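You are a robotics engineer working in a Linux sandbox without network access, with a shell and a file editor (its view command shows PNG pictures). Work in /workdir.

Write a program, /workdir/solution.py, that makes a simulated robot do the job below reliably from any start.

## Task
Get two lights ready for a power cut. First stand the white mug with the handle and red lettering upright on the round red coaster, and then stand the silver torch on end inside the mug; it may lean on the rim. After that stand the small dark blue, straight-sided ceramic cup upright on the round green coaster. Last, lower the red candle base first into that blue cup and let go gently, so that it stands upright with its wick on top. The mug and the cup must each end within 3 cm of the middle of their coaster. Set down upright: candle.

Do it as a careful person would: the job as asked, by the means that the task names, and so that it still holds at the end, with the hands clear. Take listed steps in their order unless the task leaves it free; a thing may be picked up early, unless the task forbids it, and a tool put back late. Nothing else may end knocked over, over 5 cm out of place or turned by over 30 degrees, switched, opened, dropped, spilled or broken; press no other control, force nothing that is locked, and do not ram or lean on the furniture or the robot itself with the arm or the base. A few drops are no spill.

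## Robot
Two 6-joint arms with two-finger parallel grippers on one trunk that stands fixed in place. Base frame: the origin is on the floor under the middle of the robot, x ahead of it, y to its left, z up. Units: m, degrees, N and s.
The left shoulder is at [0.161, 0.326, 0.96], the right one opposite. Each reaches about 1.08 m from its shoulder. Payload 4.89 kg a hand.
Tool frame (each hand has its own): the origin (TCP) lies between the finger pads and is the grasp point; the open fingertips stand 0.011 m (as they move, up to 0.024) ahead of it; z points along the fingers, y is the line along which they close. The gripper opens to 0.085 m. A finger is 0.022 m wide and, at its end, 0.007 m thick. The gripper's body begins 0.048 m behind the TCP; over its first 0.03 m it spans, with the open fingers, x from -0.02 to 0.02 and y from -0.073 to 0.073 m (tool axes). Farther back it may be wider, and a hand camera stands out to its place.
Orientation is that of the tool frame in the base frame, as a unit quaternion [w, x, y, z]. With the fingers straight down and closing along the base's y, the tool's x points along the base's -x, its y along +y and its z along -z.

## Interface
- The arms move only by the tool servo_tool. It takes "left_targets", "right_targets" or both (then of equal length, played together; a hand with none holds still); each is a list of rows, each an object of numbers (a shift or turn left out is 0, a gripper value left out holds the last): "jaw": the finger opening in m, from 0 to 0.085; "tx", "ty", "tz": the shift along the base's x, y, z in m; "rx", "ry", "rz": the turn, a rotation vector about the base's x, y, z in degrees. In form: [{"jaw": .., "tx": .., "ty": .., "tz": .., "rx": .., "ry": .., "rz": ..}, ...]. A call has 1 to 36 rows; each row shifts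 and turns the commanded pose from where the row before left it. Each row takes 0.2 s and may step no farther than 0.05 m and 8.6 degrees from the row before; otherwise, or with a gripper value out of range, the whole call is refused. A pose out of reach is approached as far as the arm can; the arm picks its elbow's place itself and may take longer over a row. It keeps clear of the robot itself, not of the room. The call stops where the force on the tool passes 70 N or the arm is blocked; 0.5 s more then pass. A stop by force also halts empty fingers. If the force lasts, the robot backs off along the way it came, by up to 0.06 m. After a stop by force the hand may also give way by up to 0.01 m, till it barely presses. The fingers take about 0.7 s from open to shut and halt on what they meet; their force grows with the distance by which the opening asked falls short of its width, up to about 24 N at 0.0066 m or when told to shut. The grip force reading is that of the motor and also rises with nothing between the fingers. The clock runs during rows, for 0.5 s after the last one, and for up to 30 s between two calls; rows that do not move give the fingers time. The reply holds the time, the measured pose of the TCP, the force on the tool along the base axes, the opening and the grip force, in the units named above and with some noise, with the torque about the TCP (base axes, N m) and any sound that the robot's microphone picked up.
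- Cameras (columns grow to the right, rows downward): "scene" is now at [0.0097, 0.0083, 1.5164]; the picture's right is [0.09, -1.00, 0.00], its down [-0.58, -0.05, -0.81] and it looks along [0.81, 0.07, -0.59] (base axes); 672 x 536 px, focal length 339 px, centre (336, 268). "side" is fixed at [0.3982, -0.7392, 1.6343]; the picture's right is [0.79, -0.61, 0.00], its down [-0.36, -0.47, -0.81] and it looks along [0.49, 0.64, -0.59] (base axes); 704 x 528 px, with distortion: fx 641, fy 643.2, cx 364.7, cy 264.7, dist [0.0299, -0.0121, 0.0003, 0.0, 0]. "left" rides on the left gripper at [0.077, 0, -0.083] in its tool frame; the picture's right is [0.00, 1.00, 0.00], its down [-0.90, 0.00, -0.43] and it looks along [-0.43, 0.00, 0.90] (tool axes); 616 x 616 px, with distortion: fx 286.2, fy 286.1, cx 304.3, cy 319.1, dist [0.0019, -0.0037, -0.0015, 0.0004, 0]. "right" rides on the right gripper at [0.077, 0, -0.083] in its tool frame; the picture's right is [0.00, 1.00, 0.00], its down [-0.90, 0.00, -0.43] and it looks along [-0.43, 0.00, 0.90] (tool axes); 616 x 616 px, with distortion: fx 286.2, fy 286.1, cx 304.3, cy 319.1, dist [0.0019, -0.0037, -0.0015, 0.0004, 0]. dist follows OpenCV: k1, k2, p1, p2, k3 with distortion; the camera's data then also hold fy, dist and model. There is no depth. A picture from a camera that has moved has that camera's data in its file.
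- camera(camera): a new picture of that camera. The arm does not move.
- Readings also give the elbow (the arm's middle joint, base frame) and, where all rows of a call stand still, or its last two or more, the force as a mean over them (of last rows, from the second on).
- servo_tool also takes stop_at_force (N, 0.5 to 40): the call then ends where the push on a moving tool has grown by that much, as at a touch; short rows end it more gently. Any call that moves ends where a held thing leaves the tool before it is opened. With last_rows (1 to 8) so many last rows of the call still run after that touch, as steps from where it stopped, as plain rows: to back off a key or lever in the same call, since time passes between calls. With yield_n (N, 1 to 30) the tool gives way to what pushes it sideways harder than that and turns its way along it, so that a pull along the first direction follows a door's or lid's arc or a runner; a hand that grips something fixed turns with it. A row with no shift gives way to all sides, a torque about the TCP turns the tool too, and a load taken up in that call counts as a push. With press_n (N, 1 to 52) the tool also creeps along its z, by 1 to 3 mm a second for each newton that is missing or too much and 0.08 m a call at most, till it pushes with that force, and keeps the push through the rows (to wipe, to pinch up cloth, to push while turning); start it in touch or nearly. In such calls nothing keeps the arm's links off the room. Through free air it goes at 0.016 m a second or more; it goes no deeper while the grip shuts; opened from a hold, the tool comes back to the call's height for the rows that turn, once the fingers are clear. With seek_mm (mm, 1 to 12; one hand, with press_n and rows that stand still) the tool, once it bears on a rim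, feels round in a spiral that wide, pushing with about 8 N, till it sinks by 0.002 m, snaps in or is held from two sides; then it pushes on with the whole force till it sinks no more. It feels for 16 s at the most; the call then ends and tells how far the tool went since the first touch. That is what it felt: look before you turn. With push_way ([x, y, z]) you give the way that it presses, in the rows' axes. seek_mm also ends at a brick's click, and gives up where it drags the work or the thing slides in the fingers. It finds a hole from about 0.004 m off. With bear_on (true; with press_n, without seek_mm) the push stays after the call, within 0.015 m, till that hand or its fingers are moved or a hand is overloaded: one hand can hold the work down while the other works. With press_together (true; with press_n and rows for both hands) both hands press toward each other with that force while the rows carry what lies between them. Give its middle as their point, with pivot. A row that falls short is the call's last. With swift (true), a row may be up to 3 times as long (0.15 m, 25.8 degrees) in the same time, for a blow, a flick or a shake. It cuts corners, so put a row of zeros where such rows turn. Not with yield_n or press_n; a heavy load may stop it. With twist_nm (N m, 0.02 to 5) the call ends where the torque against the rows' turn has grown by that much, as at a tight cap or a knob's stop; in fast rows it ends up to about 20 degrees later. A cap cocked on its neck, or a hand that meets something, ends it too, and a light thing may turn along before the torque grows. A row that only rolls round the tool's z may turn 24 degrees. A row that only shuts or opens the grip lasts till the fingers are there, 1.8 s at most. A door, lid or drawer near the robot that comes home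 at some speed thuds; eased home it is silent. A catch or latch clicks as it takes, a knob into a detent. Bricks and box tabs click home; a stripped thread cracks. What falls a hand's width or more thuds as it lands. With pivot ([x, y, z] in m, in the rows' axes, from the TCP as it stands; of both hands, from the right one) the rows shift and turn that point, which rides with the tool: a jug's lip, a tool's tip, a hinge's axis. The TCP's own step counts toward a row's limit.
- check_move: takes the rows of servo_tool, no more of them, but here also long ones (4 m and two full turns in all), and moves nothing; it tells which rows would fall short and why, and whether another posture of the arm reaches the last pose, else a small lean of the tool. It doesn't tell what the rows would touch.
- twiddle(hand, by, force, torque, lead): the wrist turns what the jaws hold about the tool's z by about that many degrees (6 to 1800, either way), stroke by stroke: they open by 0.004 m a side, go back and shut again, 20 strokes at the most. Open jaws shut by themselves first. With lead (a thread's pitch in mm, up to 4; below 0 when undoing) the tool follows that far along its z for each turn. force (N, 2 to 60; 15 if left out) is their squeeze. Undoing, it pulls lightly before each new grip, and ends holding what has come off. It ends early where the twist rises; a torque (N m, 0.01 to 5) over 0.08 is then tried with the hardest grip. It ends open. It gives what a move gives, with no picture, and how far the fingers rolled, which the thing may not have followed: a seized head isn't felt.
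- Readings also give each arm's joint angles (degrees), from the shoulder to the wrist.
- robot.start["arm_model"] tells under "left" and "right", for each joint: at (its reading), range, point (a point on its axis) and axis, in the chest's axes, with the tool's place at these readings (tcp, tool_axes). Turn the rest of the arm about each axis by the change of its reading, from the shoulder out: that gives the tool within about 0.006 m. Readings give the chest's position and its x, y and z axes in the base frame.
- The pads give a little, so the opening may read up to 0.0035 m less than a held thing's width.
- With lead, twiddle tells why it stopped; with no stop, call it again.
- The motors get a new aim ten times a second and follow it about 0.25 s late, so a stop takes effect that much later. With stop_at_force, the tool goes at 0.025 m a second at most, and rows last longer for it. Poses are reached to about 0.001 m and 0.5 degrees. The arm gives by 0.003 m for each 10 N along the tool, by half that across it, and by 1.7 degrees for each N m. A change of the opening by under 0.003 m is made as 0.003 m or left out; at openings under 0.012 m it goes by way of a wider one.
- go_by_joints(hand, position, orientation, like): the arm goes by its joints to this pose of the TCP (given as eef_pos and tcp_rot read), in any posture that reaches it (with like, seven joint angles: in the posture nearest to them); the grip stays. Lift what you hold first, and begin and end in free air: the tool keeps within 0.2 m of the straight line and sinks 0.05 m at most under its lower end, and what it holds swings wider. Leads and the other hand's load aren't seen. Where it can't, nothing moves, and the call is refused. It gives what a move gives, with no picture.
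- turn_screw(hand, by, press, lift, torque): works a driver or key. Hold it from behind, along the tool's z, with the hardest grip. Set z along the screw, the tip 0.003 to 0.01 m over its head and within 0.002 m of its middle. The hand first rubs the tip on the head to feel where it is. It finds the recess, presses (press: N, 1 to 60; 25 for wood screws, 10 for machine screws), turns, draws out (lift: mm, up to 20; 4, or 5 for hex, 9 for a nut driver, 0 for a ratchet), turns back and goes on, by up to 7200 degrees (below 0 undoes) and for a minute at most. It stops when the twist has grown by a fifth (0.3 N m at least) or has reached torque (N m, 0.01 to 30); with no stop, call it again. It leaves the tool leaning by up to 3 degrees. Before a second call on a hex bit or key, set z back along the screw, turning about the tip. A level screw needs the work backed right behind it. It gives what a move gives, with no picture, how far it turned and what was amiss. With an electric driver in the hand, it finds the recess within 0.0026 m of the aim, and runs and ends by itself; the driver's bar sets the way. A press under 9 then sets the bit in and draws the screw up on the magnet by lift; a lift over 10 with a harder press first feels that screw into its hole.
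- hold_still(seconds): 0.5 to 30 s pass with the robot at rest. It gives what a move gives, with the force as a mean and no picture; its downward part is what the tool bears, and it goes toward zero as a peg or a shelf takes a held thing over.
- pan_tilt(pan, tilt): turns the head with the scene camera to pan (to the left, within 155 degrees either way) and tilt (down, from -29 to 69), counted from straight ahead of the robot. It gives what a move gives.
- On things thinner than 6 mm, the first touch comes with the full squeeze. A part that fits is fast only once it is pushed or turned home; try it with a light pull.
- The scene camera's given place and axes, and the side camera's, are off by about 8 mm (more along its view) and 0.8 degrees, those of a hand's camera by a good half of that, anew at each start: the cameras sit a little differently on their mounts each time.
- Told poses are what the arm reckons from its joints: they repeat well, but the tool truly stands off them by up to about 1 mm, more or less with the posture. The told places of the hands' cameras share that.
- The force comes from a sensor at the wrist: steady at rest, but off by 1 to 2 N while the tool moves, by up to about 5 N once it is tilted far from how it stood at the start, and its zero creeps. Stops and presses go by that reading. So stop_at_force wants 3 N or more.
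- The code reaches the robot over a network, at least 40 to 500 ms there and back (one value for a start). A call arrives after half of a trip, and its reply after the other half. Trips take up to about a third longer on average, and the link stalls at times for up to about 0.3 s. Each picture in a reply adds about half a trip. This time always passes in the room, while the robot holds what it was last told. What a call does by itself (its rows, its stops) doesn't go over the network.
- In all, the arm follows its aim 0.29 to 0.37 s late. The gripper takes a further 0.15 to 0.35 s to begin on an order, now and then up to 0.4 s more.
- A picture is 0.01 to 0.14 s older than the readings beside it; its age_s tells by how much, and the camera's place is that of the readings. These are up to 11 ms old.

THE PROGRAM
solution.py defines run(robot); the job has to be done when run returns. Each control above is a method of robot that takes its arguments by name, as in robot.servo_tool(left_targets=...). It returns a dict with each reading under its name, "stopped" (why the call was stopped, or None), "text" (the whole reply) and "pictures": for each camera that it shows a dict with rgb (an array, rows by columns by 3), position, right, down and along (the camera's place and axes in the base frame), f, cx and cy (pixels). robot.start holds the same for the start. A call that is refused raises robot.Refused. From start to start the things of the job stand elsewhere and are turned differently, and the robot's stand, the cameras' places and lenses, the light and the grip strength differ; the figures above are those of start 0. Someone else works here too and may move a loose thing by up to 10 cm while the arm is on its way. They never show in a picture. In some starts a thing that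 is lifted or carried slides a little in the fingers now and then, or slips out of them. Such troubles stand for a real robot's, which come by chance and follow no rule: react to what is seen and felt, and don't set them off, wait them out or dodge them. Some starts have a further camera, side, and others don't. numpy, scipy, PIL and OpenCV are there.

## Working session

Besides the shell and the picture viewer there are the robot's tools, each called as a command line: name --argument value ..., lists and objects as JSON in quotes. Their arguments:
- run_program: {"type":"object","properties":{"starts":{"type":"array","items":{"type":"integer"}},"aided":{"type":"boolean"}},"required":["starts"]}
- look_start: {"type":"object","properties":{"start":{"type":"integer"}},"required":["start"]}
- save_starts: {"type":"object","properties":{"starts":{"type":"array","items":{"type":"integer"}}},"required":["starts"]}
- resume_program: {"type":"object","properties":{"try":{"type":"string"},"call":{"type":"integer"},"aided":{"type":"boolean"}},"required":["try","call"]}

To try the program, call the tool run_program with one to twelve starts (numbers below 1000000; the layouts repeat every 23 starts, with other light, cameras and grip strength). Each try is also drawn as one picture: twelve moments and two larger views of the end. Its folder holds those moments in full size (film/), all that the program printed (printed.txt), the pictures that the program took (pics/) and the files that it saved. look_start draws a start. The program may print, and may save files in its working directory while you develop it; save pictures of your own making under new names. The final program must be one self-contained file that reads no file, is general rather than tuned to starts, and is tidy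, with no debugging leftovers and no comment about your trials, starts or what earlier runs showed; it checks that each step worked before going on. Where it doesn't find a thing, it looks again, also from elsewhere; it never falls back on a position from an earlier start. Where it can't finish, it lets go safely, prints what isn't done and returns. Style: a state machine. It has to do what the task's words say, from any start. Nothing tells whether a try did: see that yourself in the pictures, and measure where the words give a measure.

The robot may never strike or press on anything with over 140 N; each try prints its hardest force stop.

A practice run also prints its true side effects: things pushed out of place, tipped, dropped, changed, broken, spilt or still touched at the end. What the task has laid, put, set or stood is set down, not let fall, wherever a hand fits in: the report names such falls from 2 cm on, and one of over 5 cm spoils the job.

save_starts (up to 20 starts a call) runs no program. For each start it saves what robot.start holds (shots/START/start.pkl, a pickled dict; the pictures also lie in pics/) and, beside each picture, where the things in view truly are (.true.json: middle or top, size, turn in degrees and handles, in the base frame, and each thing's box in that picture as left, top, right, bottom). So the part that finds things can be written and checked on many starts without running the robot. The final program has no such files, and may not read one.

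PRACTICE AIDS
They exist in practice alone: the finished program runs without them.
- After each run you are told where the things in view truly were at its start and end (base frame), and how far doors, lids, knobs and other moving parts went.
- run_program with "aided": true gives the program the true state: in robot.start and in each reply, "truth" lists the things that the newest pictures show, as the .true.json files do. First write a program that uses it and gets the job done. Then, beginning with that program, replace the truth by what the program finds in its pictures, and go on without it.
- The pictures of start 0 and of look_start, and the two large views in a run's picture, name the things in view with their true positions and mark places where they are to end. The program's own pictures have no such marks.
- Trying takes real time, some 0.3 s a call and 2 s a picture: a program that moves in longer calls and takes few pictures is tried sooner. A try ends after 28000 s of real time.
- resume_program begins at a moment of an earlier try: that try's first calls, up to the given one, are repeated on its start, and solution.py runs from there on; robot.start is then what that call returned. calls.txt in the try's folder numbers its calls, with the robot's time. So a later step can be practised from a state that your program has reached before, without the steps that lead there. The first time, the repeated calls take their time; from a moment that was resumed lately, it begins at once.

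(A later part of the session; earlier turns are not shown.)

run_program --starts '[100,101,102,103,104,105,106,107,108,109,110,111]'

```text
start 100: the program ran to its end; ended at 297 s after 103 calls; force stops 0; side effects: none; picture: runs/014_start100/film.png
truly, at the start (base frame, m): lettered mug middle [0.899, 0.315, 0.998], turned -118.0 degrees; coaster middle [0.995, -0.102, 0.913], turned 125.0 degrees; torch middle [0.794, -0.122, 0.932], turned 124.0 degrees; white mug top [0.908, 0.332, 0.955], turned -118.0 degrees; ramekin middle [1.003, -0.268, 0.933], turned 72.0 degrees; coaster middle [0.869, -0.295, 0.913], turned -64.0 degrees; pillar candle middle [0.696, -0.354, 0.955], turned -99.0 degrees; ramekin top [1.003, -0.268, 0.914], turned 72.0 degrees; fridge door middle [0.645, 0.828, 1.373], turned to 0.0 degrees (shut 0.0, open 110.0)
truly, at the end (base frame, m): lettered mug middle [0.98, -0.103, 0.965], turned -174.0 degrees; coaster middle [0.994, -0.102, 0.913], turned 125.0 degrees; torch middle [0.993, -0.102, 1.005], turned 8.0 degrees; white mug top [0.998, -0.101, 0.922], turned -174.0 degrees; ramekin middle [0.868, -0.293, 0.938], turned 71.0 degrees; coaster middle [0.869, -0.295, 0.913], turned -64.0 degrees; pillar candle middle [0.867, -0.295, 0.965], turned -88.0 degrees; ramekin top [0.868, -0.293, 0.92], turned 71.0 degrees; fridge door middle [0.645, 0.828, 1.373], turned to 0.0 degrees (shut 0.0, open 110.0); sink window middle [1.181, -0.391, 1.498], turned to 11.5 degrees (shut 0.0, open 12.0)
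truly, parts that move: fridge door turns from 0 (shut) to 110 (open) degrees: 0 at the start, 0 to 0 on the way, 0 at the end; steam knob turns from 0 (shut) to 90 (open) degrees: 0 at the start, 0 to 0 on the way, 0 at the end; coffee machine rinse key slides from 0 (shut) to 3 (open) mm: -0 at the start, -0 to -0 on the way, -0 at the end; coffee strength dial turns from 0 (shut) to 180 (open) degrees: 90 at the start, 90 to 90 on the way, 90 at the end; coffee machine power key slides from 0 (shut) to 3 (open) mm: -0 at the start, -0 to -0 on the way, -0 at the end; coffee machine espresso key slides from 0 (shut) to 3 (open) mm: -0 at the start, -0 to -0 on the way, -0 at the end; bean hopper lid turns from 0 (shut) to 88 (open) degrees: -0 at the start, -0 to -0 on the way, -0 at the end; coffee machine long coffee key slides from 0 (shut) to 3 (open) mm: -0 at the start, -0 to -0 on the way, -0 at the end

start 101: the program ran to its end; ended at 268 s after 100 calls; force stops 0; side effects: none; picture: runs/014_start101/film.png
truly, at the start (base frame, m): lettered mug middle [0.799, 0.216, 0.998], turned -118.0 degrees; coaster middle [0.993, -0.185, 0.913], turned 77.0 degrees; torch middle [0.663, -0.248, 0.932], turned -150.0 degrees; white mug top [0.808, 0.232, 0.955], turned -118.0 degrees; ramekin middle [1.042, -0.421, 0.933], turned 147.0 degrees; coaster middle [0.827, -0.384, 0.913], turned -7.0 degrees; pillar candle middle [0.679, -0.358, 0.955], turned 31.0 degrees; ramekin top [1.042, -0.421, 0.914], turned 147.0 degrees; cocoa sachet middle [0.683, -0.046, 0.912], turned -90.0 degrees; steam knob middle [0.845, 0.147, 1.15], turned to 0.0 degrees (shut 0.0, open 90.0); cocoa sachet middle [0.767, -0.031, 0.917], turned -115.0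 degrees; coffee machine rinse key middle [0.856, 0.177, 1.207], slid to -0.0 (shut 0.0, open 0.003); coffee strength dial middle [0.845, 0.232, 1.17], turned to 90.0 degrees (shut 0.0, open 180.0); cocoa sachet middle [0.799, 0.002, 0.912], turned -82.0 degrees
truly, at the end (base frame, m): lettered mug middle [0.986, -0.194, 0.965], turned -141.0 degrees; coaster middle [0.993, -0.185, 0.913], turned 77.0 degrees; torch middle [0.995, -0.182, 1.005], turned 1.0 degrees; white mug top [1.0, -0.182, 0.922], turned -141.0 degrees; ramekin middle [0.826, -0.384, 0.938], turned 157.0 degrees; coaster middle [0.827, -0.384, 0.913], turned -7.0 degrees; pillar candle middle [0.826, -0.385, 0.965], turned 31.0 degrees; ramekin top [0.826, -0.384, 0.92], turned 157.0 degrees; fridge door middle [0.544, 0.728, 1.373], turned to 0.0 degrees (shut 0.0, open 110.0); tall beaker middle [1.115, -0.291, 1.039], turned -90.0 degrees; tall beaker middle [1.115, -0.291, 0.985], turned -90.0 degrees; coffee spoon middle [1.102, -0.161, 0.978], turned 64.0 degrees; sink window middle [1.081, -0.49, 1.498], turned to 11.5 degrees (shut 0.0, open 12.0); sink window handle middle [1.044, 0.041, 1.382], turned to 0.0 degrees (shut 0.0, open 180.0); cocoa sachet middle [0.767, -0.031, 0.917], turned -115.0 degrees; coffee spoon middle [1.148, -0.187, 0.978], turned -116.0 degrees
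truly, parts that move: steam knob turns from 0 (shut) to 90 (open) degrees: 0 at the start, 0 to 0 on the way, 0 at the end; coffee machine rinse key slides from 0 (shut) to 3 (open) mm: -0 at the start, -0 to -0 on the way, -0 at the end; coffee strength dial turns from 0 (shut) to 180 (open) degrees: 90 at the start, 90 to 90 on the way, 90 at the end; coffee machine power key slides from 0 (shut) to 3 (open) mm: -0 at the start, -0 to -0 on the way, -0 at the end; coffee machine espresso key slides from 0 (shut) to 3 (open) mm: -0 at the start, -0 to -0 on the way, -0 at the end; fridge door turns from 0 (shut) to 110 (open) degrees: 0 at the start, 0 to 0 on the way, 0 at the end; coffee machine long coffee key slides from 0 (shut) to 3 (open) mm: -0 at the start, -0 to -0 on the way, -0 at the end; tap spout turns from -15 (shut) to 80 (open) degrees: 0 at the start, 0 to 0 on the way, 0 at the end

start 102: the program ran to its end; ended at 308 s after 102 calls; force stops 0; side effects: none; picture: runs/014_start102/film.png
truly, at the start (base frame, m): lettered mug middle [0.799, 0.316, 0.998], turned -118.0 degrees; coaster middle [0.93, -0.134, 0.913], turned 146.0 degrees; torch middle [0.637, -0.211, 0.932], turned 18.0 degrees; white mug top [0.808, 0.332, 0.955], turned -118.0 degrees; ramekin middle [1.071, -0.322, 0.933], turned -47.0 degrees; coaster middle [0.807, -0.291, 0.913], turned -166.0 degrees; pillar candle middle [0.695, -0.343, 0.955], turned -29.0 degrees; ramekin top [1.071, -0.322, 0.914], turned -47.0 degrees; cocoa sachet middle [0.683, 0.054, 0.912], turned -90.0 degrees
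truly, at the end (base frame, m): lettered mug middle [0.913, -0.142, 0.965], turned -154.0 degrees; coaster middle [0.93, -0.134, 0.913], turned 146.0 degrees; torch middle [0.927, -0.133, 1.005], turned -9.0 degrees; white mug top [0.93, -0.134, 0.922], turned -154.0 degrees; ramekin middle [0.805, -0.29, 0.938], turned -69.0 degrees; coaster middle [0.807, -0.291, 0.913], turned -166.0 degrees; pillar candle middle [0.804, -0.29, 0.965], turned -19.0 degrees; ramekin top [0.805, -0.29, 0.92], turned -69.0 degrees; fridge door middle [0.544, 0.828, 1.373], turned to 0.0 degrees (shut 0.0, open 110.0); white wine bottle middle [0.624, 0.915, 1.039], turned -94.0 degrees; tall beaker middle [1.115, -0.191, 1.039], turned -90.0 degrees; sink window middle [1.081, -0.39, 1.498], turned to 11.5 degrees (shut 0.0, open 12.0); tall beaker middle [1.115, -0.191, 0.985], turned -90.0 degrees
truly, parts that move: fridge door turns from 0 (shut) to 110 (open) degrees: 0 at the start, 0 to 0 on the way, 0 at the end; steam knob turns from 0 (shut) to 90 (open) degrees: 0 at the start, 0 to 0 on the way, 0 at the end; coffee machine rinse key slides from 0 (shut) to 3 (open) mm: -0 at the start, -0 to -0 on the way, -0 at the end; coffee strength dial turns from 0 (shut) to 180 (open) degrees: 90 at the start, 90 to 90 on the way, 90 at the end; coffee machine power key slides from 0 (shut) to 3 (open) mm: -0 at the start, -0 to -0 on the way, -0 at the end; coffee machine espresso key slides from 0 (shut) to 3 (open) mm: -0 at the start, -0 to -0 on the way, -0 at the end; coffee machine long coffee key slides from 0 (shut) to 3 (open) mm: -0 at the start, -0 to -0 on the way, -0 at the end; sink window turns from 0 (shut) to 12 (open) degrees: 11.5 at the start, 11.5 to 11.5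 on the way, 11.5 at the end

start 103: the program ran to its end; ended at 317 s after 97 calls; force stops 0; side effects: none; picture: runs/014_start103/film.png
truly, at the start (base frame, m): lettered mug middle [0.799, 0.615, 0.998], turned -118.0 degrees; coaster middle [0.894, 0.204, 0.913], turned -99.0 degrees; torch middle [0.671, 0.165, 0.932], turned 37.0 degrees; white mug top [0.808, 0.632, 0.955], turned -118.0 degrees; ramekin middle [1.02, -0.021, 0.933], turned -142.0 degrees; coaster middle [0.841, 0.06, 0.913], turned -170.0 degrees; pillar candle middle [0.63, 0.041, 0.955], turned 135.0 degrees; ramekin top [1.02, -0.021, 0.914], turned -142.0 degrees
truly, at the end (base frame, m): lettered mug middle [0.881, 0.19, 0.965], turned -138.0 degrees; coaster middle [0.894, 0.204, 0.913], turned -99.0 degrees; torch middle [0.894, 0.204, 1.005], turned -20.0 degrees; white mug top [0.894, 0.203, 0.922], turned -138.0 degrees; ramekin middle [1.073, -0.007, 0.933], turned -142.0 degrees; coaster middle [0.841, 0.06, 0.913], turned -170.0 degrees; pillar candle middle [0.63, 0.041, 0.955], turned 135.0 degrees; ramekin top [1.073, -0.007, 0.914], turned -142.0 degrees; tall beaker middle [1.115, 0.109, 1.039], turned -90.0 degrees; sink strainer middle [1.062, -0.15, 0.935], turned -90.0 degrees; tall beaker middle [1.115, 0.109, 0.985], turned -90.0 degrees; tap spout middle [0.96, -0.372, 1.203], turned to 0.0 degrees (shut -15.0, open 80.0); sink window middle [1.081, -0.091, 1.498], turned to 11.5 degrees (shut 0.0, open 12.0); coffee spoon middle [1.102, 0.239, 0.978], turned 64.0 degrees; coffee spoon middle [1.148, 0.213, 0.978], turned -116.0 degrees; sponge middle [1.072, -0.325, 0.933]
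truly, parts that move: steam knob turns from 0 (shut) to 90 (open) degrees: 0 at the start, 0 to 0 on the way, 0 at the end; coffee strength dial turns from 0 (shut) to 180 (open) degrees: 90 at the start, 90 to 90 on the way, 90 at the end; coffee machine rinse key slides from 0 (shut) to 3 (open) mm: -0 at the start, -0 to -0 on the way, -0 at the end; coffee machine power key slides from 0 (shut) to 3 (open) mm: -0 at the start, -0 to -0 on the way, -0 at the end; coffee machine espresso key slides from 0 (shut) to 3 (open) mm: -0 at the start, -0 to -0 on the way, -0 at the end; bean hopper lid turns from 0 (shut) to 88 (open) degrees: -0 at the start, -0 to -0 on the way, -0 at the end; coffee machine long coffee key slides from 0 (shut) to 3 (open) mm: -0 at the start, -0 to -0 on the way, -0 at the end; fridge door turns from 0 (shut) to 110 (open) degrees: 0 at the start, 0 to 0 on the way, 0 at the end
Cannot go on: the blue cup would not go to its place.
Not done: standing the blue cup on the green coaster.
Not done: standing the candle in the blue cup.

start 104: the program ran to its end; ended at 247 s after 97 calls; force stops 0; side effects: none; picture: runs/014_start104/film.png
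truly, at the start (base frame, m): lettered mug middle [0.799, 0.216, 0.998], turned -118.0 degrees; coaster middle [0.864, -0.197, 0.913], turned 107.0 degrees; torch middle [0.757, -0.203, 0.932], turned -96.0 degrees; white mug top [0.808, 0.232, 0.955], turned -118.0 degrees; ramekin middle [0.96, -0.379, 0.933], turned 4.0 degrees; coaster middle [0.781, -0.37, 0.913], turned 29.0 degrees; pillar candle middle [0.65, -0.332, 0.955], turned -116.0 degrees; ramekin top [0.96, -0.379, 0.914], turned 4.0 degrees; fridge door middle [0.544, 0.728, 1.373], turned to 0.0 degrees (shut 0.0, open 110.0)
truly, at the end (base frame, m): lettered mug middle [0.851, -0.209, 0.965], turned -139.0 degrees; coaster middle [0.864, -0.197, 0.913], turned 107.0 degrees; torch middle [0.862, -0.196, 1.005], turned 1.0 degrees; white mug top [0.865, -0.197, 0.922], turned -139.0 degrees; ramekin middle [0.784, -0.37, 0.938], turned 4.0 degrees; coaster middle [0.781, -0.37, 0.913], turned 29.0 degrees; pillar candle middle [0.784, -0.37, 0.965], turned -126.0 degrees; ramekin top [0.784, -0.37, 0.92], turned 4.0 degrees; fridge door middle [0.544, 0.728, 1.373], turned to 0.0 degrees (shut 0.0, open 110.0); sink window middle [1.081, -0.49, 1.498], turned to 11.5 degrees (shut 0.0, open 12.0)
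truly, parts that move: fridge door turns from 0 (shut) to 110 (open) degrees: 0 at the start, 0 to 0 on the way, 0 at the end; steam knob turns from 0 (shut) to 90 (open) degrees: 0 at the start, 0 to 0 on the way, 0 at the end; coffee machine rinse key slides from 0 (shut) to 3 (open) mm: -0 at the start, -0 to -0 on the way, -0 at the end; coffee strength dial turns from 0 (shut) to 180 (open) degrees: 90 at the start, 90 to 90 on the way, 90 at the end; coffee machine power key slides from 0 (shut) to 3 (open) mm: -0 at the start, -0 to -0 on the way, -0 at the end; coffee machine espresso key slides from 0 (shut) to 3 (open) mm: -0 at the start, -0 to -0 on the way, -0 at the end; coffee machine long coffee key slides from 0 (shut) to 3 (open) mm: -0 at the start, -0 to -0 on the way, -0 at the end; sink window turns from 0 (shut) to 12 (open) degrees: 11.5 at the start, 11.5 to 11.5 on the way, 11.5 at the end

start 105: the program ran to its end; ended at 312 s after 113 calls; force stops 0; side effects: none; picture: runs/014_start105/film.png
truly, at the start (base frame, m): lettered mug middle [0.849, 0.266, 0.998], turned -118.0 degrees; coaster middle [0.953, -0.144, 0.913], turned 53.0 degrees; torch middle [0.691, -0.224, 0.932], turned 45.0 degrees; white mug top [0.858, 0.282, 0.955], turned -118.0 degrees; ramekin middle [1.007, -0.36, 0.933], turned -132.0 degrees; coaster middle [0.888, -0.358, 0.913], turned 89.0 degrees; pillar candle middle [0.733, -0.394, 0.955], turned -6.0 degrees; ramekin top [1.007, -0.36, 0.914], turned -132.0 degrees; fridge door middle [0.594, 0.778, 1.373], turned to 0.0 degrees (shut 0.0, open 110.0)
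truly, at the end (base frame, m): lettered mug middle [0.935, -0.15, 0.965], turned -161.0 degrees; coaster middle [0.953, -0.144, 0.913], turned 53.0 degrees; torch middle [0.932, -0.141, 1.005], turned -20.0 degrees; white mug top [0.953, -0.144, 0.922], turned -161.0 degrees; ramekin middle [0.888, -0.359, 0.938], turned -133.0 degrees; coaster middle [0.888, -0.358, 0.913], turned 89.0 degrees; pillar candle middle [0.886, -0.36, 0.965], turned -6.0 degrees; ramekin top [0.888, -0.359, 0.92], turned -133.0 degrees; fridge door middle [0.594, 0.778, 1.373], turned to 0.0 degrees (shut 0.0, open 110.0); steam knob middle [0.895, 0.197, 1.15], turned to 0.0 degrees (shut 0.0, open 90.0); coffee machine rinse key middle [0.906, 0.227, 1.207], slid to -0.0 (shut 0.0, open 0.003); sink window handle middle [1.094, 0.091, 1.382], turned to 0.0 degrees (shut 0.0, open 180.0); cocoa sachet middle [0.733, 0.004, 0.912], turned -90.0 degrees; cocoa sachet middle [0.817, 0.019, 0.917], turned -115.0 degrees; coffee strength dial middle [0.895, 0.282, 1.17], turned to 90.0 degrees (shut 0.0, open 180.0); cocoa sachet middle [0.849, 0.052, 0.912], turned -82.0 degrees
truly, parts that move: fridge door turns from 0 (shut) to 110 (open) degrees: 0 at the start, 0 to 0 on the way, 0 at the end; steam knob turns from 0 (shut) to 90 (open) degrees: 0 at the start, 0 to 0 on the way, 0 at the end; coffee machine rinse key slides from 0 (shut) to 3 (open) mm: -0 at the start, -0 to -0 on the way, -0 at the end; coffee strength dial turns from 0 (shut) to 180 (open) degrees: 90 at the start, 90 to 90 on the way, 90 at the end; coffee machine power key slides from 0 (shut) to 3 (open) mm: -0 at the start, -0 to -0 on the way, -0 at the end; coffee machine espresso key slides from 0 (shut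) to 3 (open) mm: -0 at the start, -0 to -0 on the way, -0 at the end; coffee machine long coffee key slides from 0 (shut) to 3 (open) mm: -0 at the start, -0 to -0 on the way, -0 at the end; tap spout turns from -15 (shut) to 80 (open) degrees: 0 at the start, 0 to 0 on the way, 0 at the end

start 106: the program ran to its end; ended at 341 s after 114 calls; force stops 0; side effects: none; picture: runs/014_start106/film.png
truly, at the start (base frame, m): lettered mug middle [0.849, 0.366, 0.998], turned -118.0 degrees; coaster middle [1.015, -0.013, 0.913], turned 111.0 degrees; torch middle [0.799, -0.046, 0.932], turned -55.0 degrees; white mug top [0.858, 0.382, 0.955], turned -118.0 degrees; ramekin middle [1.025, -0.246, 0.933], turned 121.0 degrees; coaster middle [0.663, -0.167, 0.913], turned 9.0 degrees; pillar candle middle [0.65, -0.26, 0.955], turned 4.0 degrees; ramekin top [1.025, -0.246, 0.914], turned 121.0 degrees; steam knob middle [0.895, 0.297, 1.15], turned to 0.0 degrees (shut 0.0, open 90.0); coffee strength dial middle [0.895, 0.382, 1.17], turned to 90.0 degrees (shut 0.0, open 180.0); coffee machine rinse key middle [0.906, 0.327, 1.207], slid to -0.0 (shut 0.0, open 0.003); cocoa sachet middle [0.733, 0.104, 0.912], turned -90.0 degrees; coffee machine espresso key middle [0.906, 0.44, 1.178], slid to -0.0 (shut 0.0, open 0.003); coffee machine power key middle [0.906, 0.44, 1.207], slid to -0.0 (shut 0.0, open 0.003); cocoa sachet middle [0.817, 0.119, 0.917], turned -115.0 degrees; cocoa sachet middle [0.849, 0.152, 0.912], turned -82.0 degrees
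truly, at the end (base frame, m): lettered mug middle [1.001, -0.026, 0.965], turned -140.0 degrees; coaster middle [1.015, -0.013, 0.913], turned 111.0 degrees; torch middle [1.019, -0.011, 1.005], turned 32.0 degrees; white mug top [1.016, -0.014, 0.922], turned -140.0 degrees; ramekin middle [0.661, -0.166, 0.938], turned 132.0 degrees; coaster middle [0.663, -0.167, 0.913], turned 9.0 degrees; pillar candle middle [0.662, -0.166, 0.965], turned 34.0 degrees; ramekin top [0.661, -0.166, 0.92], turned 132.0 degrees; steam knob middle [0.895, 0.297, 1.15], turned to 0.0 degrees (shut 0.0, open 90.0); coffee machine rinse key middle [0.906, 0.327, 1.207], slid to -0.0 (shut 0.0, open 0.003); cocoa sachet middle [0.733, 0.104, 0.912], turned -90.0 degrees; cocoa sachet middle [0.817, 0.119, 0.917], turned -115.0 degrees; cocoa sachet middle [0.849, 0.152, 0.912], turned -82.0 degrees; coffee strength dial middle [0.895, 0.382, 1.17], turned to 90.0 degrees (shut 0.0, open 180.0); sink window handle middle [1.094, 0.191, 1.382], turned to 0.0 degrees (shut 0.0, open 180.0); coffee machine power key middle [0.906, 0.44, 1.207], slid to -0.0 (shut 0.0, open 0.003)
truly, parts that move: steam knob turns from 0 (shut) to 90 (open) degrees: 0 at the start, 0 to 0 on the way, 0 at the end; coffee strength dial turns from 0 (shut) to 180 (open) degrees: 90 at the start, 90 to 90 on the way, 90 at the end; coffee machine rinse key slides from 0 (shut) to 3 (open) mm: -0 at the start, -0 to -0 on the way, -0 at the end; coffee machine espresso key slides from 0 (shut) to 3 (open) mm: -0 at the start, -0 to -0 on the way, -0 at the end; coffee machine power key slides from 0 (shut) to 3 (open) mm: -0 at the start, -0 to -0 on the way, -0 at the end; fridge door turns from 0 (shut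) to 110 (open) degrees: 0 at the start, 0 to 0 on the way, 0 at the end; bean hopper lid turns from 0 (shut) to 88 (open) degrees: -0 at the start, -0 to -0 on the way, -0 at the end; coffee machine long coffee key slides from 0 (shut) to 3 (open) mm: -0 at the start, -0 to -0 on the way, -0 at the end

start 107: the program ran to its end; ended at 293 s after 102 calls; force stops 0; side effects: none; picture: runs/014_start107/film.png
truly, at the start (base frame, m): lettered mug middle [0.799, 0.215, 0.998], turned -118.0 degrees; coaster middle [0.853, -0.175, 0.913], turned -102.0 degrees; torch middle [0.697, -0.155, 0.932], turned -14.0 degrees; white mug top [0.808, 0.232, 0.955], turned -118.0 degrees; ramekin middle [0.949, -0.368, 0.933], turned 112.0 degrees; coaster middle [0.828, -0.429, 0.913], turned 171.0 degrees; pillar candle middle [0.699, -0.386, 0.955], turned -88.0 degrees; ramekin top [0.949, -0.368, 0.914], turned 112.0 degrees; fridge door middle [0.545, 0.728, 1.373], turned to 0.0 degrees (shut 0.0, open 110.0); cocoa sachet middle [0.683, -0.046, 0.912], turned -90.0 degrees
truly, at the end (base frame, m): lettered mug middle [0.84, -0.188, 0.965], turned -140.0 degrees; coaster middle [0.853, -0.175, 0.913], turned -102.0 degrees; torch middle [0.85, -0.176, 1.004], turned 19.0 degrees; white mug top [0.854, -0.176, 0.922], turned -140.0 degrees; ramekin middle [0.83, -0.428, 0.938], turned 72.0 degrees; coaster middle [0.828, -0.429, 0.913], turned 171.0 degrees; pillar candle middle [0.83, -0.429, 0.965], turned -88.0 degrees; ramekin top [0.83, -0.428, 0.92], turned 72.0 degrees; fridge door middle [0.545, 0.728, 1.373], turned to 0.0 degrees (shut 0.0, open 110.0); sink window middle [1.081, -0.491, 1.498], turned to 11.5 degrees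 (shut 0.0, open 12.0)
truly, parts that move: fridge door turns from 0 (shut) to 110 (open) degrees: 0 at the start, 0 to 0 on the way, 0 at the end; steam knob turns from 0 (shut) to 90 (open) degrees: 0 at the start, 0 to 0 on the way, 0 at the end; coffee machine rinse key slides from 0 (shut) to 3 (open) mm: -0 at the start, -0 to -0 on the way, -0 at the end; coffee strength dial turns from 0 (shut) to 180 (open) degrees: 90 at the start, 90 to 90 on the way, 90 at the end; coffee machine power key slides from 0 (shut) to 3 (open) mm: -0 at the start, -0 to -0 on the way, -0 at the end; coffee machine espresso key slides from 0 (shut) to 3 (open) mm: -0 at the start, -0 to -0 on the way, -0 at the end; coffee machine long coffee key slides from 0 (shut) to 3 (open) mm: -0 at the start, -0 to -0 on the way, -0 at the end; tap spout turns from -15 (shut) to 80 (open) degrees: 0 at the start, 0 to 0 on the way, 0 at the end

start 108: the program ran to its end; ended at 266 s after 104 calls; force stops 0; side effects: none; picture: runs/014_start108/film.png
truly, at the start (base frame, m): lettered mug middle [0.824, -0.377, 0.998], turned -163.0 degrees; coaster middle [0.697, -0.684, 0.913], turned -174.0 degrees; torch middle [0.439, -0.598, 0.932], turned -49.0 degrees; white mug top [0.842, -0.372, 0.955], turned -163.0 degrees; ramekin middle [0.604, -0.851, 0.933], turned 75.0 degrees; coaster middle [0.42, -0.745, 0.913], turned -35.0 degrees; pillar candle middle [0.252, -0.723, 0.955], turned 138.0 degrees; ramekin top [0.604, -0.851, 0.914], turned 75.0 degrees; cocoa sachet middle [0.556, -0.48, 0.912], turned -135.0 degrees; cocoa sachet middle [0.626, -0.529, 0.917], turned -160.0 degrees; cocoa sachet middle [0.673, -0.528, 0.912], turned -127.0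 degrees; steam knob middle [0.808, -0.458, 1.15], turned to 0.0 degrees (shut 0.0, open 90.0); coffee machine rinse key middle [0.837, -0.445, 1.207], slid to -0.0 (shut 0.0, open 0.003)
truly, at the end (base frame, m): lettered mug middle [0.679, -0.688, 0.965], turned -172.0 degrees; coaster middle [0.697, -0.684, 0.913], turned -174.0 degrees; torch middle [0.694, -0.682, 1.005], turned -40.0 degrees; white mug top [0.698, -0.685, 0.922], turned -172.0 degrees; ramekin middle [0.419, -0.746, 0.938], turned 75.0 degrees; coaster middle [0.42, -0.745, 0.913], turned -35.0 degrees; pillar candle middle [0.419, -0.746, 0.965], turned 26.0 degrees; ramekin top [0.419, -0.746, 0.92], turned 75.0 degrees; steam knob middle [0.808, -0.458, 1.15], turned to 0.0 degrees (shut 0.0, open 90.0); coffee machine rinse key middle [0.837, -0.445, 1.207], slid to -0.0 (shut 0.0, open 0.003); sink window handle middle [0.873, -0.673, 1.382], turned to 0.0 degrees (shut 0.0, open 180.0); cocoa sachet middle [0.626, -0.529, 0.917], turned -160.0 degrees; cocoa sachet middle [0.556, -0.48, 0.912], turned -135.0 degrees; coffee strength dial middle [0.868, -0.398, 1.17], turned to 90.0 degrees (shut 0.0, open 180.0); cocoa sachet middle [0.673, -0.528, 0.912], turned -127.0 degrees
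truly, parts that move: steam knob turns from 0 (shut) to 90 (open) degrees: 0 at the start, 0 to 0 on the way, 0 at the end; coffee machine rinse key slides from 0 (shut) to 3 (open) mm: -0 at the start, -0 to -0 on the way, -0 at the end; coffee strength dial turns from 0 (shut) to 180 (open) degrees: 90 at the start, 90 to 90 on the way, 90 at the end; coffee machine power key slides from 0 (shut) to 3 (open) mm: -0 at the start, -0 to -0 on the way, -0 at the end; coffee machine espresso key slides from 0 (shut) to 3 (open) mm: -0 at the start, -0 to -0 on the way, -0 at the end; coffee machine long coffee key slides from 0 (shut) to 3 (open) mm: -0 at the start, -0 to -0 on the way, -0 at the end; sink window handle turns from 0 (shut) to 180 (open) degrees: 0 at the start, 0 to 0 on the way, 0 at the end

start 109: the program ran to its end; ended at 251 s after 102 calls; force stops 0; side effects: none; picture: runs/014_start109/film.png
truly, at the start (base frame, m): lettered mug middle [0.413, 0.859, 0.998], turned -73.0 degrees; coaster middle [0.738, 0.596, 0.913], turned 161.0 degrees; torch middle [0.59, 0.477, 0.932], turned -161.0 degrees; white mug top [0.407, 0.877, 0.955], turned -73.0 degrees; ramekin middle [0.927, 0.515, 0.933], turned -50.0 degrees; coaster middle [0.837, 0.383, 0.913], turned 87.0 degrees; pillar candle middle [0.65, 0.363, 0.955], turned 29.0 degrees; ramekin top [0.927, 0.515, 0.914], turned -50.0 degrees; cocoa sachet middle [0.515, 0.592, 0.912], turned -45.0 degrees
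truly, at the end (base frame, m): lettered mug middle [0.729, 0.579, 0.965], turned -115.0 degrees; coaster middle [0.738, 0.596, 0.913], turned 161.0 degrees; torch middle [0.742, 0.596, 1.005], turned -22.0 degrees; white mug top [0.737, 0.596, 0.922], turned -115.0 degrees; ramekin middle [0.836, 0.386, 0.938], turned -78.0 degrees; coaster middle [0.837, 0.383, 0.913], turned 87.0 degrees; pillar candle middle [0.836, 0.386, 0.965], turned 15.0 degrees; ramekin top [0.836, 0.386, 0.92], turned -78.0 degrees
truly, parts that move: steam knob turns from 0 (shut) to 90 (open) degrees: 0 at the start, 0 to 0 on the way, 0 at the end; coffee strength dial turns from 0 (shut) to 180 (open) degrees: 90 at the start, 90 to 90 on the way, 90 at the end; coffee machine rinse key slides from 0 (shut) to 3 (open) mm: -0 at the start, -0 to -0 on the way, -0 at the end; coffee machine power key slides from 0 (shut) to 3 (open) mm: -0 at the start, -0 to -0 on the way, -0 at the end; coffee machine espresso key slides from 0 (shut) to 3 (open) mm: -0 at the start, -0 to -0 on the way, -0 at the end; bean hopper lid turns from 0 (shut) to 88 (open) degrees: -0 at the start, -0 to -0 on the way, -0 at the end; coffee machine long coffee key slides from 0 (shut) to 3 (open) mm: -0 at the start, -0 to -0 on the way, -0 at the end; tap spout turns from -15 (shut) to 80 (open) degrees: 0 at the start, 0 to 0 on the way, 0 at the end

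start 110: the program ran to its end; ended at 268 s after 102 calls; force stops 0; side effects: none; picture: runs/014_start110/film.png
truly, at the start (base frame, m): lettered mug middle [0.899, 0.216, 0.998], turned -118.0 degrees; coaster middle [0.908, -0.227, 0.913], turned 179.0 degrees; torch middle [0.756, -0.208, 0.932], turned 4.0 degrees; white mug top [0.908, 0.232, 0.955], turned -118.0 degrees; ramekin middle [1.087, -0.345, 0.933], turned 67.0 degrees; coaster middle [0.888, -0.401, 0.913], turned -131.0 degrees; pillar candle middle [0.741, -0.349, 0.955], turned -79.0 degrees; ramekin top [1.087, -0.345, 0.914], turned 67.0 degrees; fridge door middle [0.644, 0.728, 1.373], turned to 0.0 degrees (shut 0.0, open 110.0)
truly, at the end (base frame, m): lettered mug middle [0.89, -0.235, 0.965], turned -151.0 degrees; coaster middle [0.908, -0.227, 0.913], turned 179.0 degrees; torch middle [0.907, -0.227, 1.004], turned -33.0 degrees; white mug top [0.906, -0.226, 0.922], turned -151.0 degrees; ramekin middle [0.886, -0.4, 0.938], turned 80.0 degrees; coaster middle [0.888, -0.401, 0.913], turned -131.0 degrees; pillar candle middle [0.884, -0.4, 0.965], turned -79.0 degrees; ramekin top [0.886, -0.4, 0.92], turned 80.0 degrees; fridge door middle [0.644, 0.728, 1.373], turned to 0.0 degrees (shut 0.0, open 110.0)
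truly, parts that move: fridge door turns from 0 (shut) to 110 (open) degrees: 0 at the start, 0 to 0 on the way, 0 at the end; steam knob turns from 0 (shut) to 90 (open) degrees: 0 at the start, 0 to 0 on the way, 0 at the end; coffee machine rinse key slides from 0 (shut) to 3 (open) mm: -0 at the start, -0 to -0 on the way, -0 at the end; coffee strength dial turns from 0 (shut) to 180 (open) degrees: 90 at the start, 90 to 90 on the way, 90 at the end; coffee machine power key slides from 0 (shut) to 3 (open) mm: -0 at the start, -0 to -0 on the way, -0 at the end; coffee machine espresso key slides from 0 (shut) to 3 (open) mm: -0 at the start, -0 to -0 on the way, -0 at the end; coffee machine long coffee key slides from 0 (shut) to 3 (open) mm: -0 at the start, -0 to -0 on the way, -0 at the end; tap spout turns from -15 (shut) to 80 (open) degrees: 0 at the start, 0 to 0 on the way, 0 at the end

start 111: the program ran to its end; ended at 308 s after 110 calls; force stops 0; side effects: none; picture: runs/014_start111/film.png
truly, at the start (base frame, m): lettered mug middle [0.799, 0.315, 0.998], turned -118.0 degrees; coaster middle [0.883, -0.08, 0.913], turned 42.0 degrees; torch middle [0.654, -0.093, 0.932], turned 143.0 degrees; white mug top [0.808, 0.332, 0.955], turned -118.0 degrees; ramekin middle [1.046, -0.309, 0.933], turned 171.0 degrees; coaster middle [0.813, -0.236, 0.913], turned -131.0 degrees; pillar candle middle [0.607, -0.266, 0.955], turned 10.0 degrees; ramekin top [1.046, -0.309, 0.914], turned 171.0 degrees; fridge door middle [0.545, 0.828, 1.373], turned to 0.0 degrees (shut 0.0, open 110.0)
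truly, at the end (base frame, m): lettered mug middle [0.865, -0.092, 0.965], turned -158.0 degrees; coaster middle [0.883, -0.08, 0.913], turned 42.0 degrees; torch middle [0.879, -0.084, 1.005], turned 1.0 degrees; white mug top [0.883, -0.085, 0.922], turned -158.0 degrees; ramekin middle [0.813, -0.235, 0.938], turned 173.0 degrees; coaster middle [0.813, -0.236, 0.913], turned -131.0 degrees; pillar candle middle [0.811, -0.236, 0.965], turned 10.0 degrees; ramekin top [0.813, -0.235, 0.92], turned 173.0 degrees; fridge door middle [0.545, 0.828, 1.373], turned to 0.0 degrees (shut 0.0, open 110.0); sink window middle [1.081, -0.391, 1.498], turned to 11.5 degrees (shut 0.0, open 12.0)
truly, parts that move: fridge door turns from 0 (shut) to 110 (open) degrees: 0 at the start, 0 to 0 on the way, 0 at the end; steam knob turns from 0 (shut) to 90 (open) degrees: 0 at the start, 0 to 0 on the way, 0 at the end; coffee machine rinse key slides from 0 (shut) to 3 (open) mm: -0 at the start, -0 to -0 on the way, -0 at the end; coffee strength dial turns from 0 (shut) to 180 (open) degrees: 90 at the start, 90 to 90 on the way, 90 at the end; coffee machine power key slides from 0 (shut) to 3 (open) mm: -0 at the start, -0 to -0 on the way, -0 at the end; coffee machine espresso key slides from 0 (shut) to 3 (open) mm: -0 at the start, -0 to -0 on the way, -0 at the end; coffee machine long coffee key slides from 0 (shut) to 3 (open) mm: -0 at the start, -0 to -0 on the way, -0 at the end; sink window handle turns from 0 (shut) to 180 (open) degrees: 0 at the start, 0 to 0 on the way, 0 at the end
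```

View /workdir/runs/014_start103/film.png

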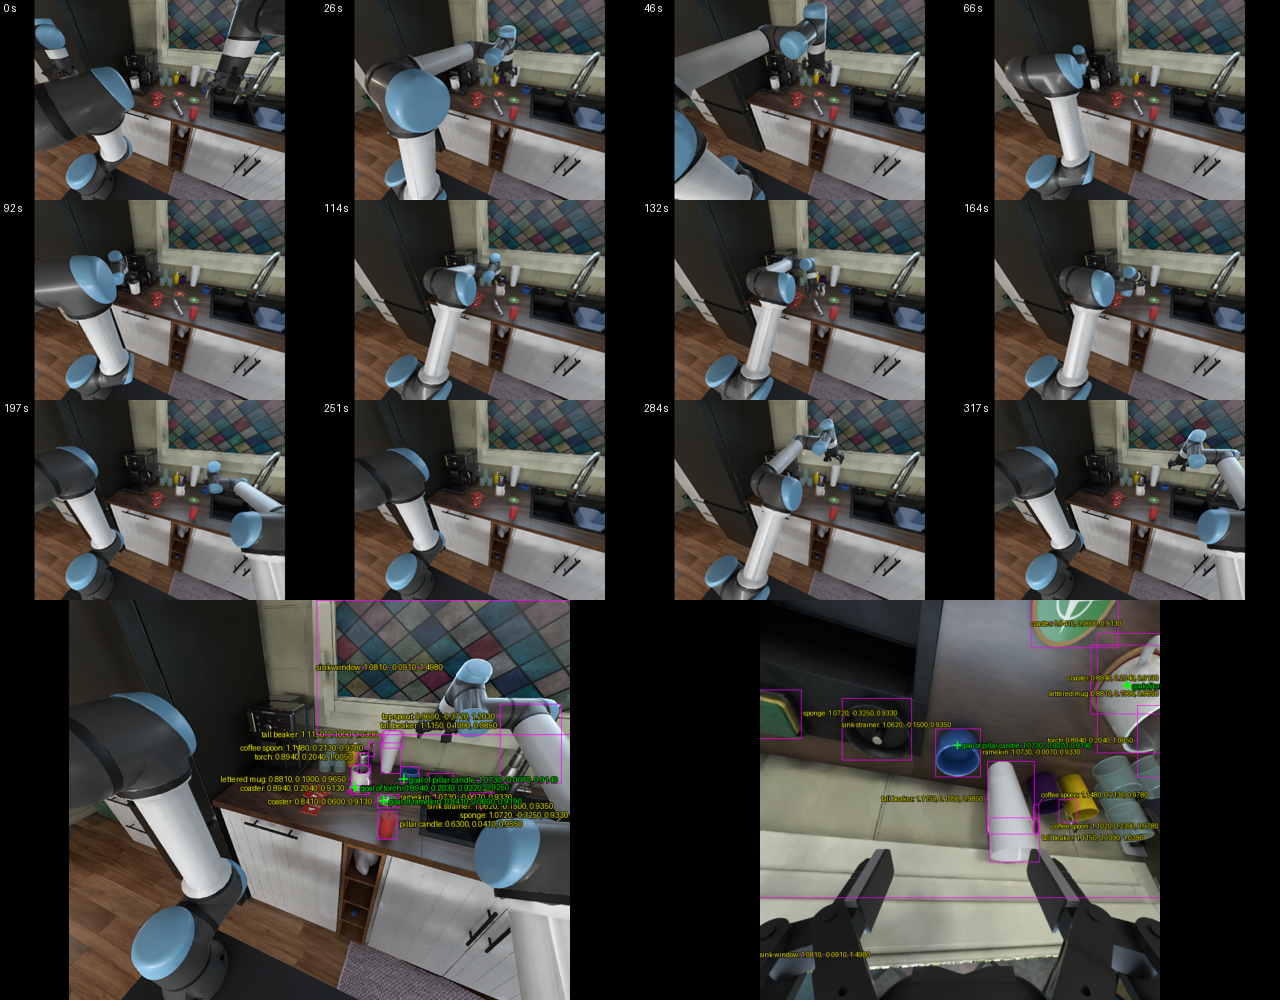

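```bash
cd /workdir; ls runs/014_start103 runs/014_start103/pics | head -70; cat runs/014_start103/calls.txt | cut -c1-200 | tail -50; cat t_mc2.py; cat truthworld.py
```

```text
runs/014_start103:
calls.txt
film
film.png
pics
printed.txt
solution.py

runs/014_start103/pics:
000_left.json
000_left.png
000_right.json
000_right.png
000_scene.json
000_scene.png
000_side.json
000_side.png
001_left.json
001_left.png
002_right.json
002_right.png
003_scene.json
003_scene.png
008_left.json
008_left.png
011_left.json
011_left.png
014_left.json
014_left.png
018_left.json
018_left.png
023_left.json
023_left.png
027_left.json
027_left.png
032_left.json
032_left.png
038_left.json
038_left.png
040_left.json
040_left.png
048_left.json
048_left.png
052_left.json
052_left.png
056_left.json
056_left.png
059_left.json
059_left.png
063_left.json
063_left.png
067_left.json
067_left.png
075_left.json
075_left.png
080_right.json
080_right.png
084_right.json
084_right.png
086_right.json
086_right.png
090_right.json
090_right.png
096_left.json
096_left.png
104_right.json
104_right.png
112_left.json
112_left.png
114_left.json
48 152.8 s servo_tool
49 155.2 s servo_tool
50 155.4 s camera
51 163.8 s servo_tool
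52 166.6 s servo_tool
53 168.1 s servo_tool
54 169.7 s servo_tool
55 175.1 s servo_tool
56 175.3 s camera
57 185.7 s servo_tool
58 187.8 s servo_tool
59 194.7 s servo_tool
60 194.9 s camera
61 196.8 s servo_tool
62 200.3 s servo_tool
63 200.6 s camera
64 204.4 s servo_tool
65 204.8 s camera
66 209.0 s servo_tool
67 210.9 s servo_tool
68 211.2 s camera
69 224.3 s servo_tool
70 232.5 s servo_tool
71 234.0 s servo_tool
72 235.6 s servo_tool
73 235.8 s camera
74 251.0 s servo_tool
75 252.6 s servo_tool
76 255.5 s servo_tool
77 259.2 s servo_tool
78 261.5 s servo_tool
79 263.9 s servo_tool
80 264.1 s camera
81 269.0 s servo_tool
82 273.6 s servo_tool
83 275.9 s servo_tool
84 284.1 s servo_tool
85 285.4 s servo_tool
86 285.6 s camera
87 289.1 s servo_tool
88 289.3 s camera
89 299.1 s servo_tool
90 300.8 s servo_tool
91 303.7 s servo_tool
92 307.6 s servo_tool
93 309.9 s servo_tool
94 312.4 s servo_tool
95 312.6 s camera
96 316.5 s servo_tool
97 316.7 s camera
exec(open('ds.py').read())
from multiprocessing import Pool
def desc(p):
    cam=apply(p.pick,CAMERA[None])[0][2]-WORKTOP; h=(np.linalg.inv(p.thing.pose)@p.pick)[2,3]
    return '%s%s %.2f t%.0f/%.0f %s cam%.0f%s'%(p.arm.name[0],('H' if h>0.08 else 'T')*(p.thing.shape is TORCH),p.cost,np.arccos(-p.pick[2,2])/DEG,np.arccos(-p.put[2,2])/DEG,'f' if p.put[2,0]>0.01 else ' ',cam*1000,' DRAG' if p.drag else ' SPOT' if p.support.shape is SPOT else '')
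def one(s):
    st=pickle.load(open(f'shots/{s}/start.pkl','rb')); k,T=world_from(shot_truth(s)); arms=[Arm(h,st) for h in ('left','right')]; line='%2d'%s
    t=T[TORCH]; T[TORCH]=Thing(TORCH,lying(TORCH,t.middle*(1,1,0)+UP*WORKTOP,heading(t.axis)))
    for shape,sup in STEPS:
        ps=Planner(k,T,shape).plans(arms,T[sup])
        if shape is TORCH or not ps or ps[0].cost>1.7:
            line+=' | '+shape.name[-3:]+' '+(desc(ps[0]) if ps else 'NONE')
            alt=[p for p in ps if p.put[2,0]<=0.01]
            if ps and shape is TORCH and ps[0].put[2,0]>0.01: line+=' alt '+(desc(alt[0]) if alt else '-')
        p=[q for q in ps if not q.drag]
        T[shape]=Thing(shape,make_pose(seat(T[sup]),(p[0].put@np.linalg.inv(p[0].pick)@T[shape].pose)[:3,0] if p and shape is MUG else -X,UP))
    return line
with Pool(2) as p: print('\n'.join(p.map(one,range(23))))
def world_from(th):
    g=lambda n:[t for t in th if t['name']==n and 'centre' in t]
    mug=g('lettered mug')[0]; a=(mug['yaw']+118)*DEG
    R=make_pose(np.zeros(3),level(np.array(a)),UP)
    fr=shifted(R,np.array([*mug['centre'][:2],0.91])+R[:3,:3]@[0.617-0.849,0.452-0.265,0])
    k=Kitchen(fr); T={}
    up=lambda t:make_pose(np.array([*t['centre'][:2],t['foot_top_z'][0]]),level(np.array(t['yaw']*DEG)),UP)
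    m=up(mug); T[MUG]=Thing(MUG,shifted(m,-0.0195*m[:3,0]))
    cs=sorted(g('coaster'),key=lambda t:-k.local(np.array(t['centre']))[1])
    T[RED_COASTER]=Thing(RED_COASTER,up(cs[0])); T[GREEN_COASTER]=Thing(GREEN_COASTER,up(cs[-1]))
    T[CUP]=Thing(CUP,up(g('ramekin')[0])); T[CANDLE]=Thing(CANDLE,up(g('pillar candle')[0]))
    t=g('torch')[0]; u=level(np.array(t['yaw']*DEG)); T[TORCH]=Thing(TORCH,make_pose(np.array(t['centre'])-0.082*u,-UP,u))
    return k,T
def things_from(th,k,old,T0):
    g=lambda n,key='centre':[t for t in th if t['name']==n and key in t]; T={}
    def frame(foot,z,x):
        x=np.array(x,float); x=x-z*(x@z)
        if norm(x)<0.1: x=np.cross(z,Y)
        return make_pose(np.array(foot),unit(x),z)
    for t in g('coaster'):
        c=np.array(t['centre']); sh=min(COASTERS,key=lambda s:norm(old.get(s,T0[s]).foot-c)); T[sh]=Thing(sh,make_pose(c-0.003*UP,X,UP))
    for sh,n,n2 in ((MUG,'lettered mug','white mug'),(CUP,'ramekin','ramekin'),(CANDLE,'pillar candle','')):
        for t in g(n):
            x=level(np.array(t['yaw']*DEG)); c=np.array(t['centre'])-0.0195*x*(sh is MUG); z=UP
            if t['tilt']>3 and g(n2,'top'): z=unit(c-np.array(g(n2,'top')[0]['top']))
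            elif t['tilt']>3: z=np.cos(t['tilt']*DEG)*UP+np.sin(t['tilt']*DEG)*np.cross(x,UP)
            T[sh]=Thing(sh,frame(c-z*sh.height/2,z,x))
    for t in g('torch'):
        c=np.array(t['centre']); d=unit(c-np.array(t['handles'][0])); a=level(np.array(t['yaw']*DEG))*np.cos(t['tilt']*DEG); b=UP*np.sin(t['tilt']*DEG)
        z=max((i*a+j*b for i in(1,-1) for j in (1,-1)),key=lambda z:z@d)
        if c[2]<0.937: z=max((i*level(np.array(t['yaw']*DEG)) for i in(1,-1)),key=lambda z:z@d)
        if c[2]<0.937: z=unit(z+0.06*UP); c=c-0.0025*UP
        T[TORCH]=Thing(TORCH,frame(c-z*0.082,z,old[TORCH].pose[:3,0] if TORCH in old else -UP))
    return T
```

```bash
cd /workdir && cat ds.py; cat t_mc.py; cat t_lie.py; cat t_dist.py
```

```text
# dataset helpers
import glob,os
exec(''.join(open(f).read() for f in sorted(glob.glob('/workdir/parts/p[1-4]*.py'))))
exec(open('/workdir/truthworld.py').read())
import pickle,time,sys
from mont import mont
from lay import truth as shot_truth
np.set_printoptions(precision=2,suppress=True,linewidth=170)
class R: pass
def rig_of(start):
    r=R(); r.start=start; return Rig(r)
_CAL=pickle.load(open('cal.pkl','rb')) if os.path.exists('cal.pkl') else {}
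def cal(s,start):
    if s not in _CAL:
        rig=rig_of(start); _CAL[s]={a.name:camera_correction(View(start['pictures'][a.name]),rig.pose(a)) for a in rig.arms}
        pickle.dump(_CAL,open('cal.pkl','wb'))
    return {h:[x for x in c if np.ndim(x)==2][0] for h,c in _CAL[s].items()}
def shot(s):
    st=pickle.load(open(f'shots/{s}/start.pkl','rb')); k,T=world_from(shot_truth(s)); return st,k,T,cal(s,st)
def run_data(d):
    L=pickle.load(open(d+'/log.pkl','rb')); st=L['start']; s=int(d.split('start')[-1]); k,T0=world_from(st['truth']); C=cal(s,st); T=dict(T0)
    for e in L['log']:
        e['file']=sorted(glob.glob(f"{d}/pics/*_{e['cam']}.png"))[e['index']]
        T=dict(T); T.update(things_from(e['truth'],k,T,T0)); e['T']=T; e['k']=k; e['corr']=C.get(e['cam'],np.eye(4)); e['start']=st; e['s']=s
    return L['log']
def pic(e): return dict(e['camera'],rgb=cv2.imread(e['file'])[...,::-1].copy())
RUNS=sorted(glob.glob('runs/00[78]_start*'))
exec(open('t_plan.py').read().split("if __name__")[0])
import sys
rng=np.random.default_rng(1)
def jiggle(k,T,shape):
    th=T[shape]
    for _ in range(100):
        d=level(np.array(rng.uniform(0,7)))*rng.uniform(0.03,0.1)
        P=th.pose.copy(); c=th.middle; R=twisted([0,0,0,0,0,rng.uniform(-.5,.5)])
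        P=shifted(R@shifted(P,-c),c+d); n=Thing(shape,P)
        b=n.balls(); loc=k.local(b[:,:3])
        if shape is MUG and not k.on_tray(n.foot+0.03*np.array([X,-X,Y,-Y])).all(): continue
        if k.local(n.middle)[0]<0.02 or loc[:,1].min()<-0.9: continue
        if gaps_to(k.solids(('worktop','drip tray'))+[s for sh,t in T.items() if sh is not shape for s in t.solids()],b).min()>0.005: return n
    return th
N=int(sys.argv[1])
for s in range(23):
    st,k,T=world(s); arms=[Arm(h,st) for h in ('left','right')]; line=f'{s:2d}'; t0=time.time()
    for shape,sup in STEPS:
        pl=Planner(k,T,shape); P=pl.plans(arms,T[sup]); fails=0
        for i in range(N):
            T2=dict(T); T2[shape]=jiggle(k,T,shape); fails+=not Planner(k,T2,shape).plans(arms,T[sup])
        if not P: line+=' | NONE'; continue
        p=P[0]; load=np.linalg.inv(p.pick)@T[shape].pose; put=p.put
        if p.support.shape is SPOT:
            line+=' RELAY %s %.1f'%(p.arm.name[0],p.cost); T[shape]=Thing(shape,put@load); p=Planner(k,T,shape).plans(arms,T[sup])[0]; load=np.linalg.inv(p.pick)@T[shape].pose; put=p.put
        line+=' | %s %s %.1f t%2.0f%s f%d'%(shape.name[-3:],p.arm.name[0],p.cost,np.arccos(-put[2,2])/DEG,'D' if (put@load)[2,2]<0 else ' ',fails)
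        T[shape]=Thing(shape,put@load)
    print(line,round(time.time()-t0,1),flush=True)
exec(open('ds.py').read())
from multiprocessing import Pool
name=sys.argv[1]; SH={'mug':MUG,'candle':CANDLE,'cup':CUP}[name]
def one(i):
    s=i%23; rng=np.random.default_rng(i); st=pickle.load(open(f'shots/{s}/start.pkl','rb')); k,T=world_from(shot_truth(s)); arms=[Arm(h,st) for h in ('left','right')]
    t=T[TORCH]; T[TORCH]=Thing(TORCH,lying(TORCH,t.middle*(1,1,0)+UP*WORKTOP,heading(t.axis))); sup=dict(STEPS)[SH]; a0=T[SH].foot
    for sh,su in STEPS:
        if sh is SH: break
        T[sh]=Thing(sh,make_pose(seat(T[su]),-X,UP))
    if SH is MUG: a0=apply(k.frame,np.array([(0.12,-0.17,0)]))[0]
    for _ in range(200):
        p=a0+rng.uniform(0,0.8)**2*(T[sup].foot-a0)+rng.normal(0,0.05,3); p[2]=WORKTOP; P=lying(SH,p,np.array(rng.uniform(-np.pi,np.pi)))
        if SH is MUG: P=spun(P,rng.choice([30,150])*DEG*-np.sign(P[2,1]))
        th=Thing(SH,P); so=k.solids(('worktop','sachets'))+[x for o in T.values() if o.shape is not SH and o.shape not in COASTERS for x in o.solids()]
        if gaps_to(so,th.balls()).min()>0.002 and k.local(p)[0]>0.025: break
    T[SH]=th; ps=Planner(k,T,SH).plans(arms,T[sup])
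    return k.local(p)[:2].round(2).tolist(),int(heading(th.axis@k.frame[:3,:3])/DEG),('%.1f w%.0f%s'%(ps[0].cost,ps[0].grip.widths[1]*1000,' spot'*(ps[0].support.shape is SPOT)) if ps else None)
with Pool(2) as p: R=p.map(one,range(int(sys.argv[2])))
print('none',[r[:2] for r in R if not r[2]]); print([r[2] for r in R if r[2]])
# true disturbances and touch heights
exec(open('ov.py').read().split("if __name__")[0])
for d in sys.argv[1:]:
    L=load_log(d); o=[]; th=[]
    for a,b in zip(L,L[1:]):
        for sh in SHAPES:
            mv=b['T'][sh].middle-a['T'][sh].middle
            if sh.name not in (a['held'],b['held']) and norm(mv)>0.012 and not any(e['held']==sh.name for e in [] if 0):
                o.append('%s %s(%s>%s)'%(sh.name,np.round(mv*1000).astype(int).tolist(),a['state'],b['state']))
        if b['state']=='lower' and b['held']:
            sh=byname[b['held']]; t=Thing(sh,b['before'][sh.name]); th.append('%s %.0f/%.0f'%(sh.name.split()[-1],(t.low_end[2]-0.911)*1000,(b['T'][sh].low_end[2]-0.911)*1000))
    print(d[5:],o,' | ',', '.join(th))
```

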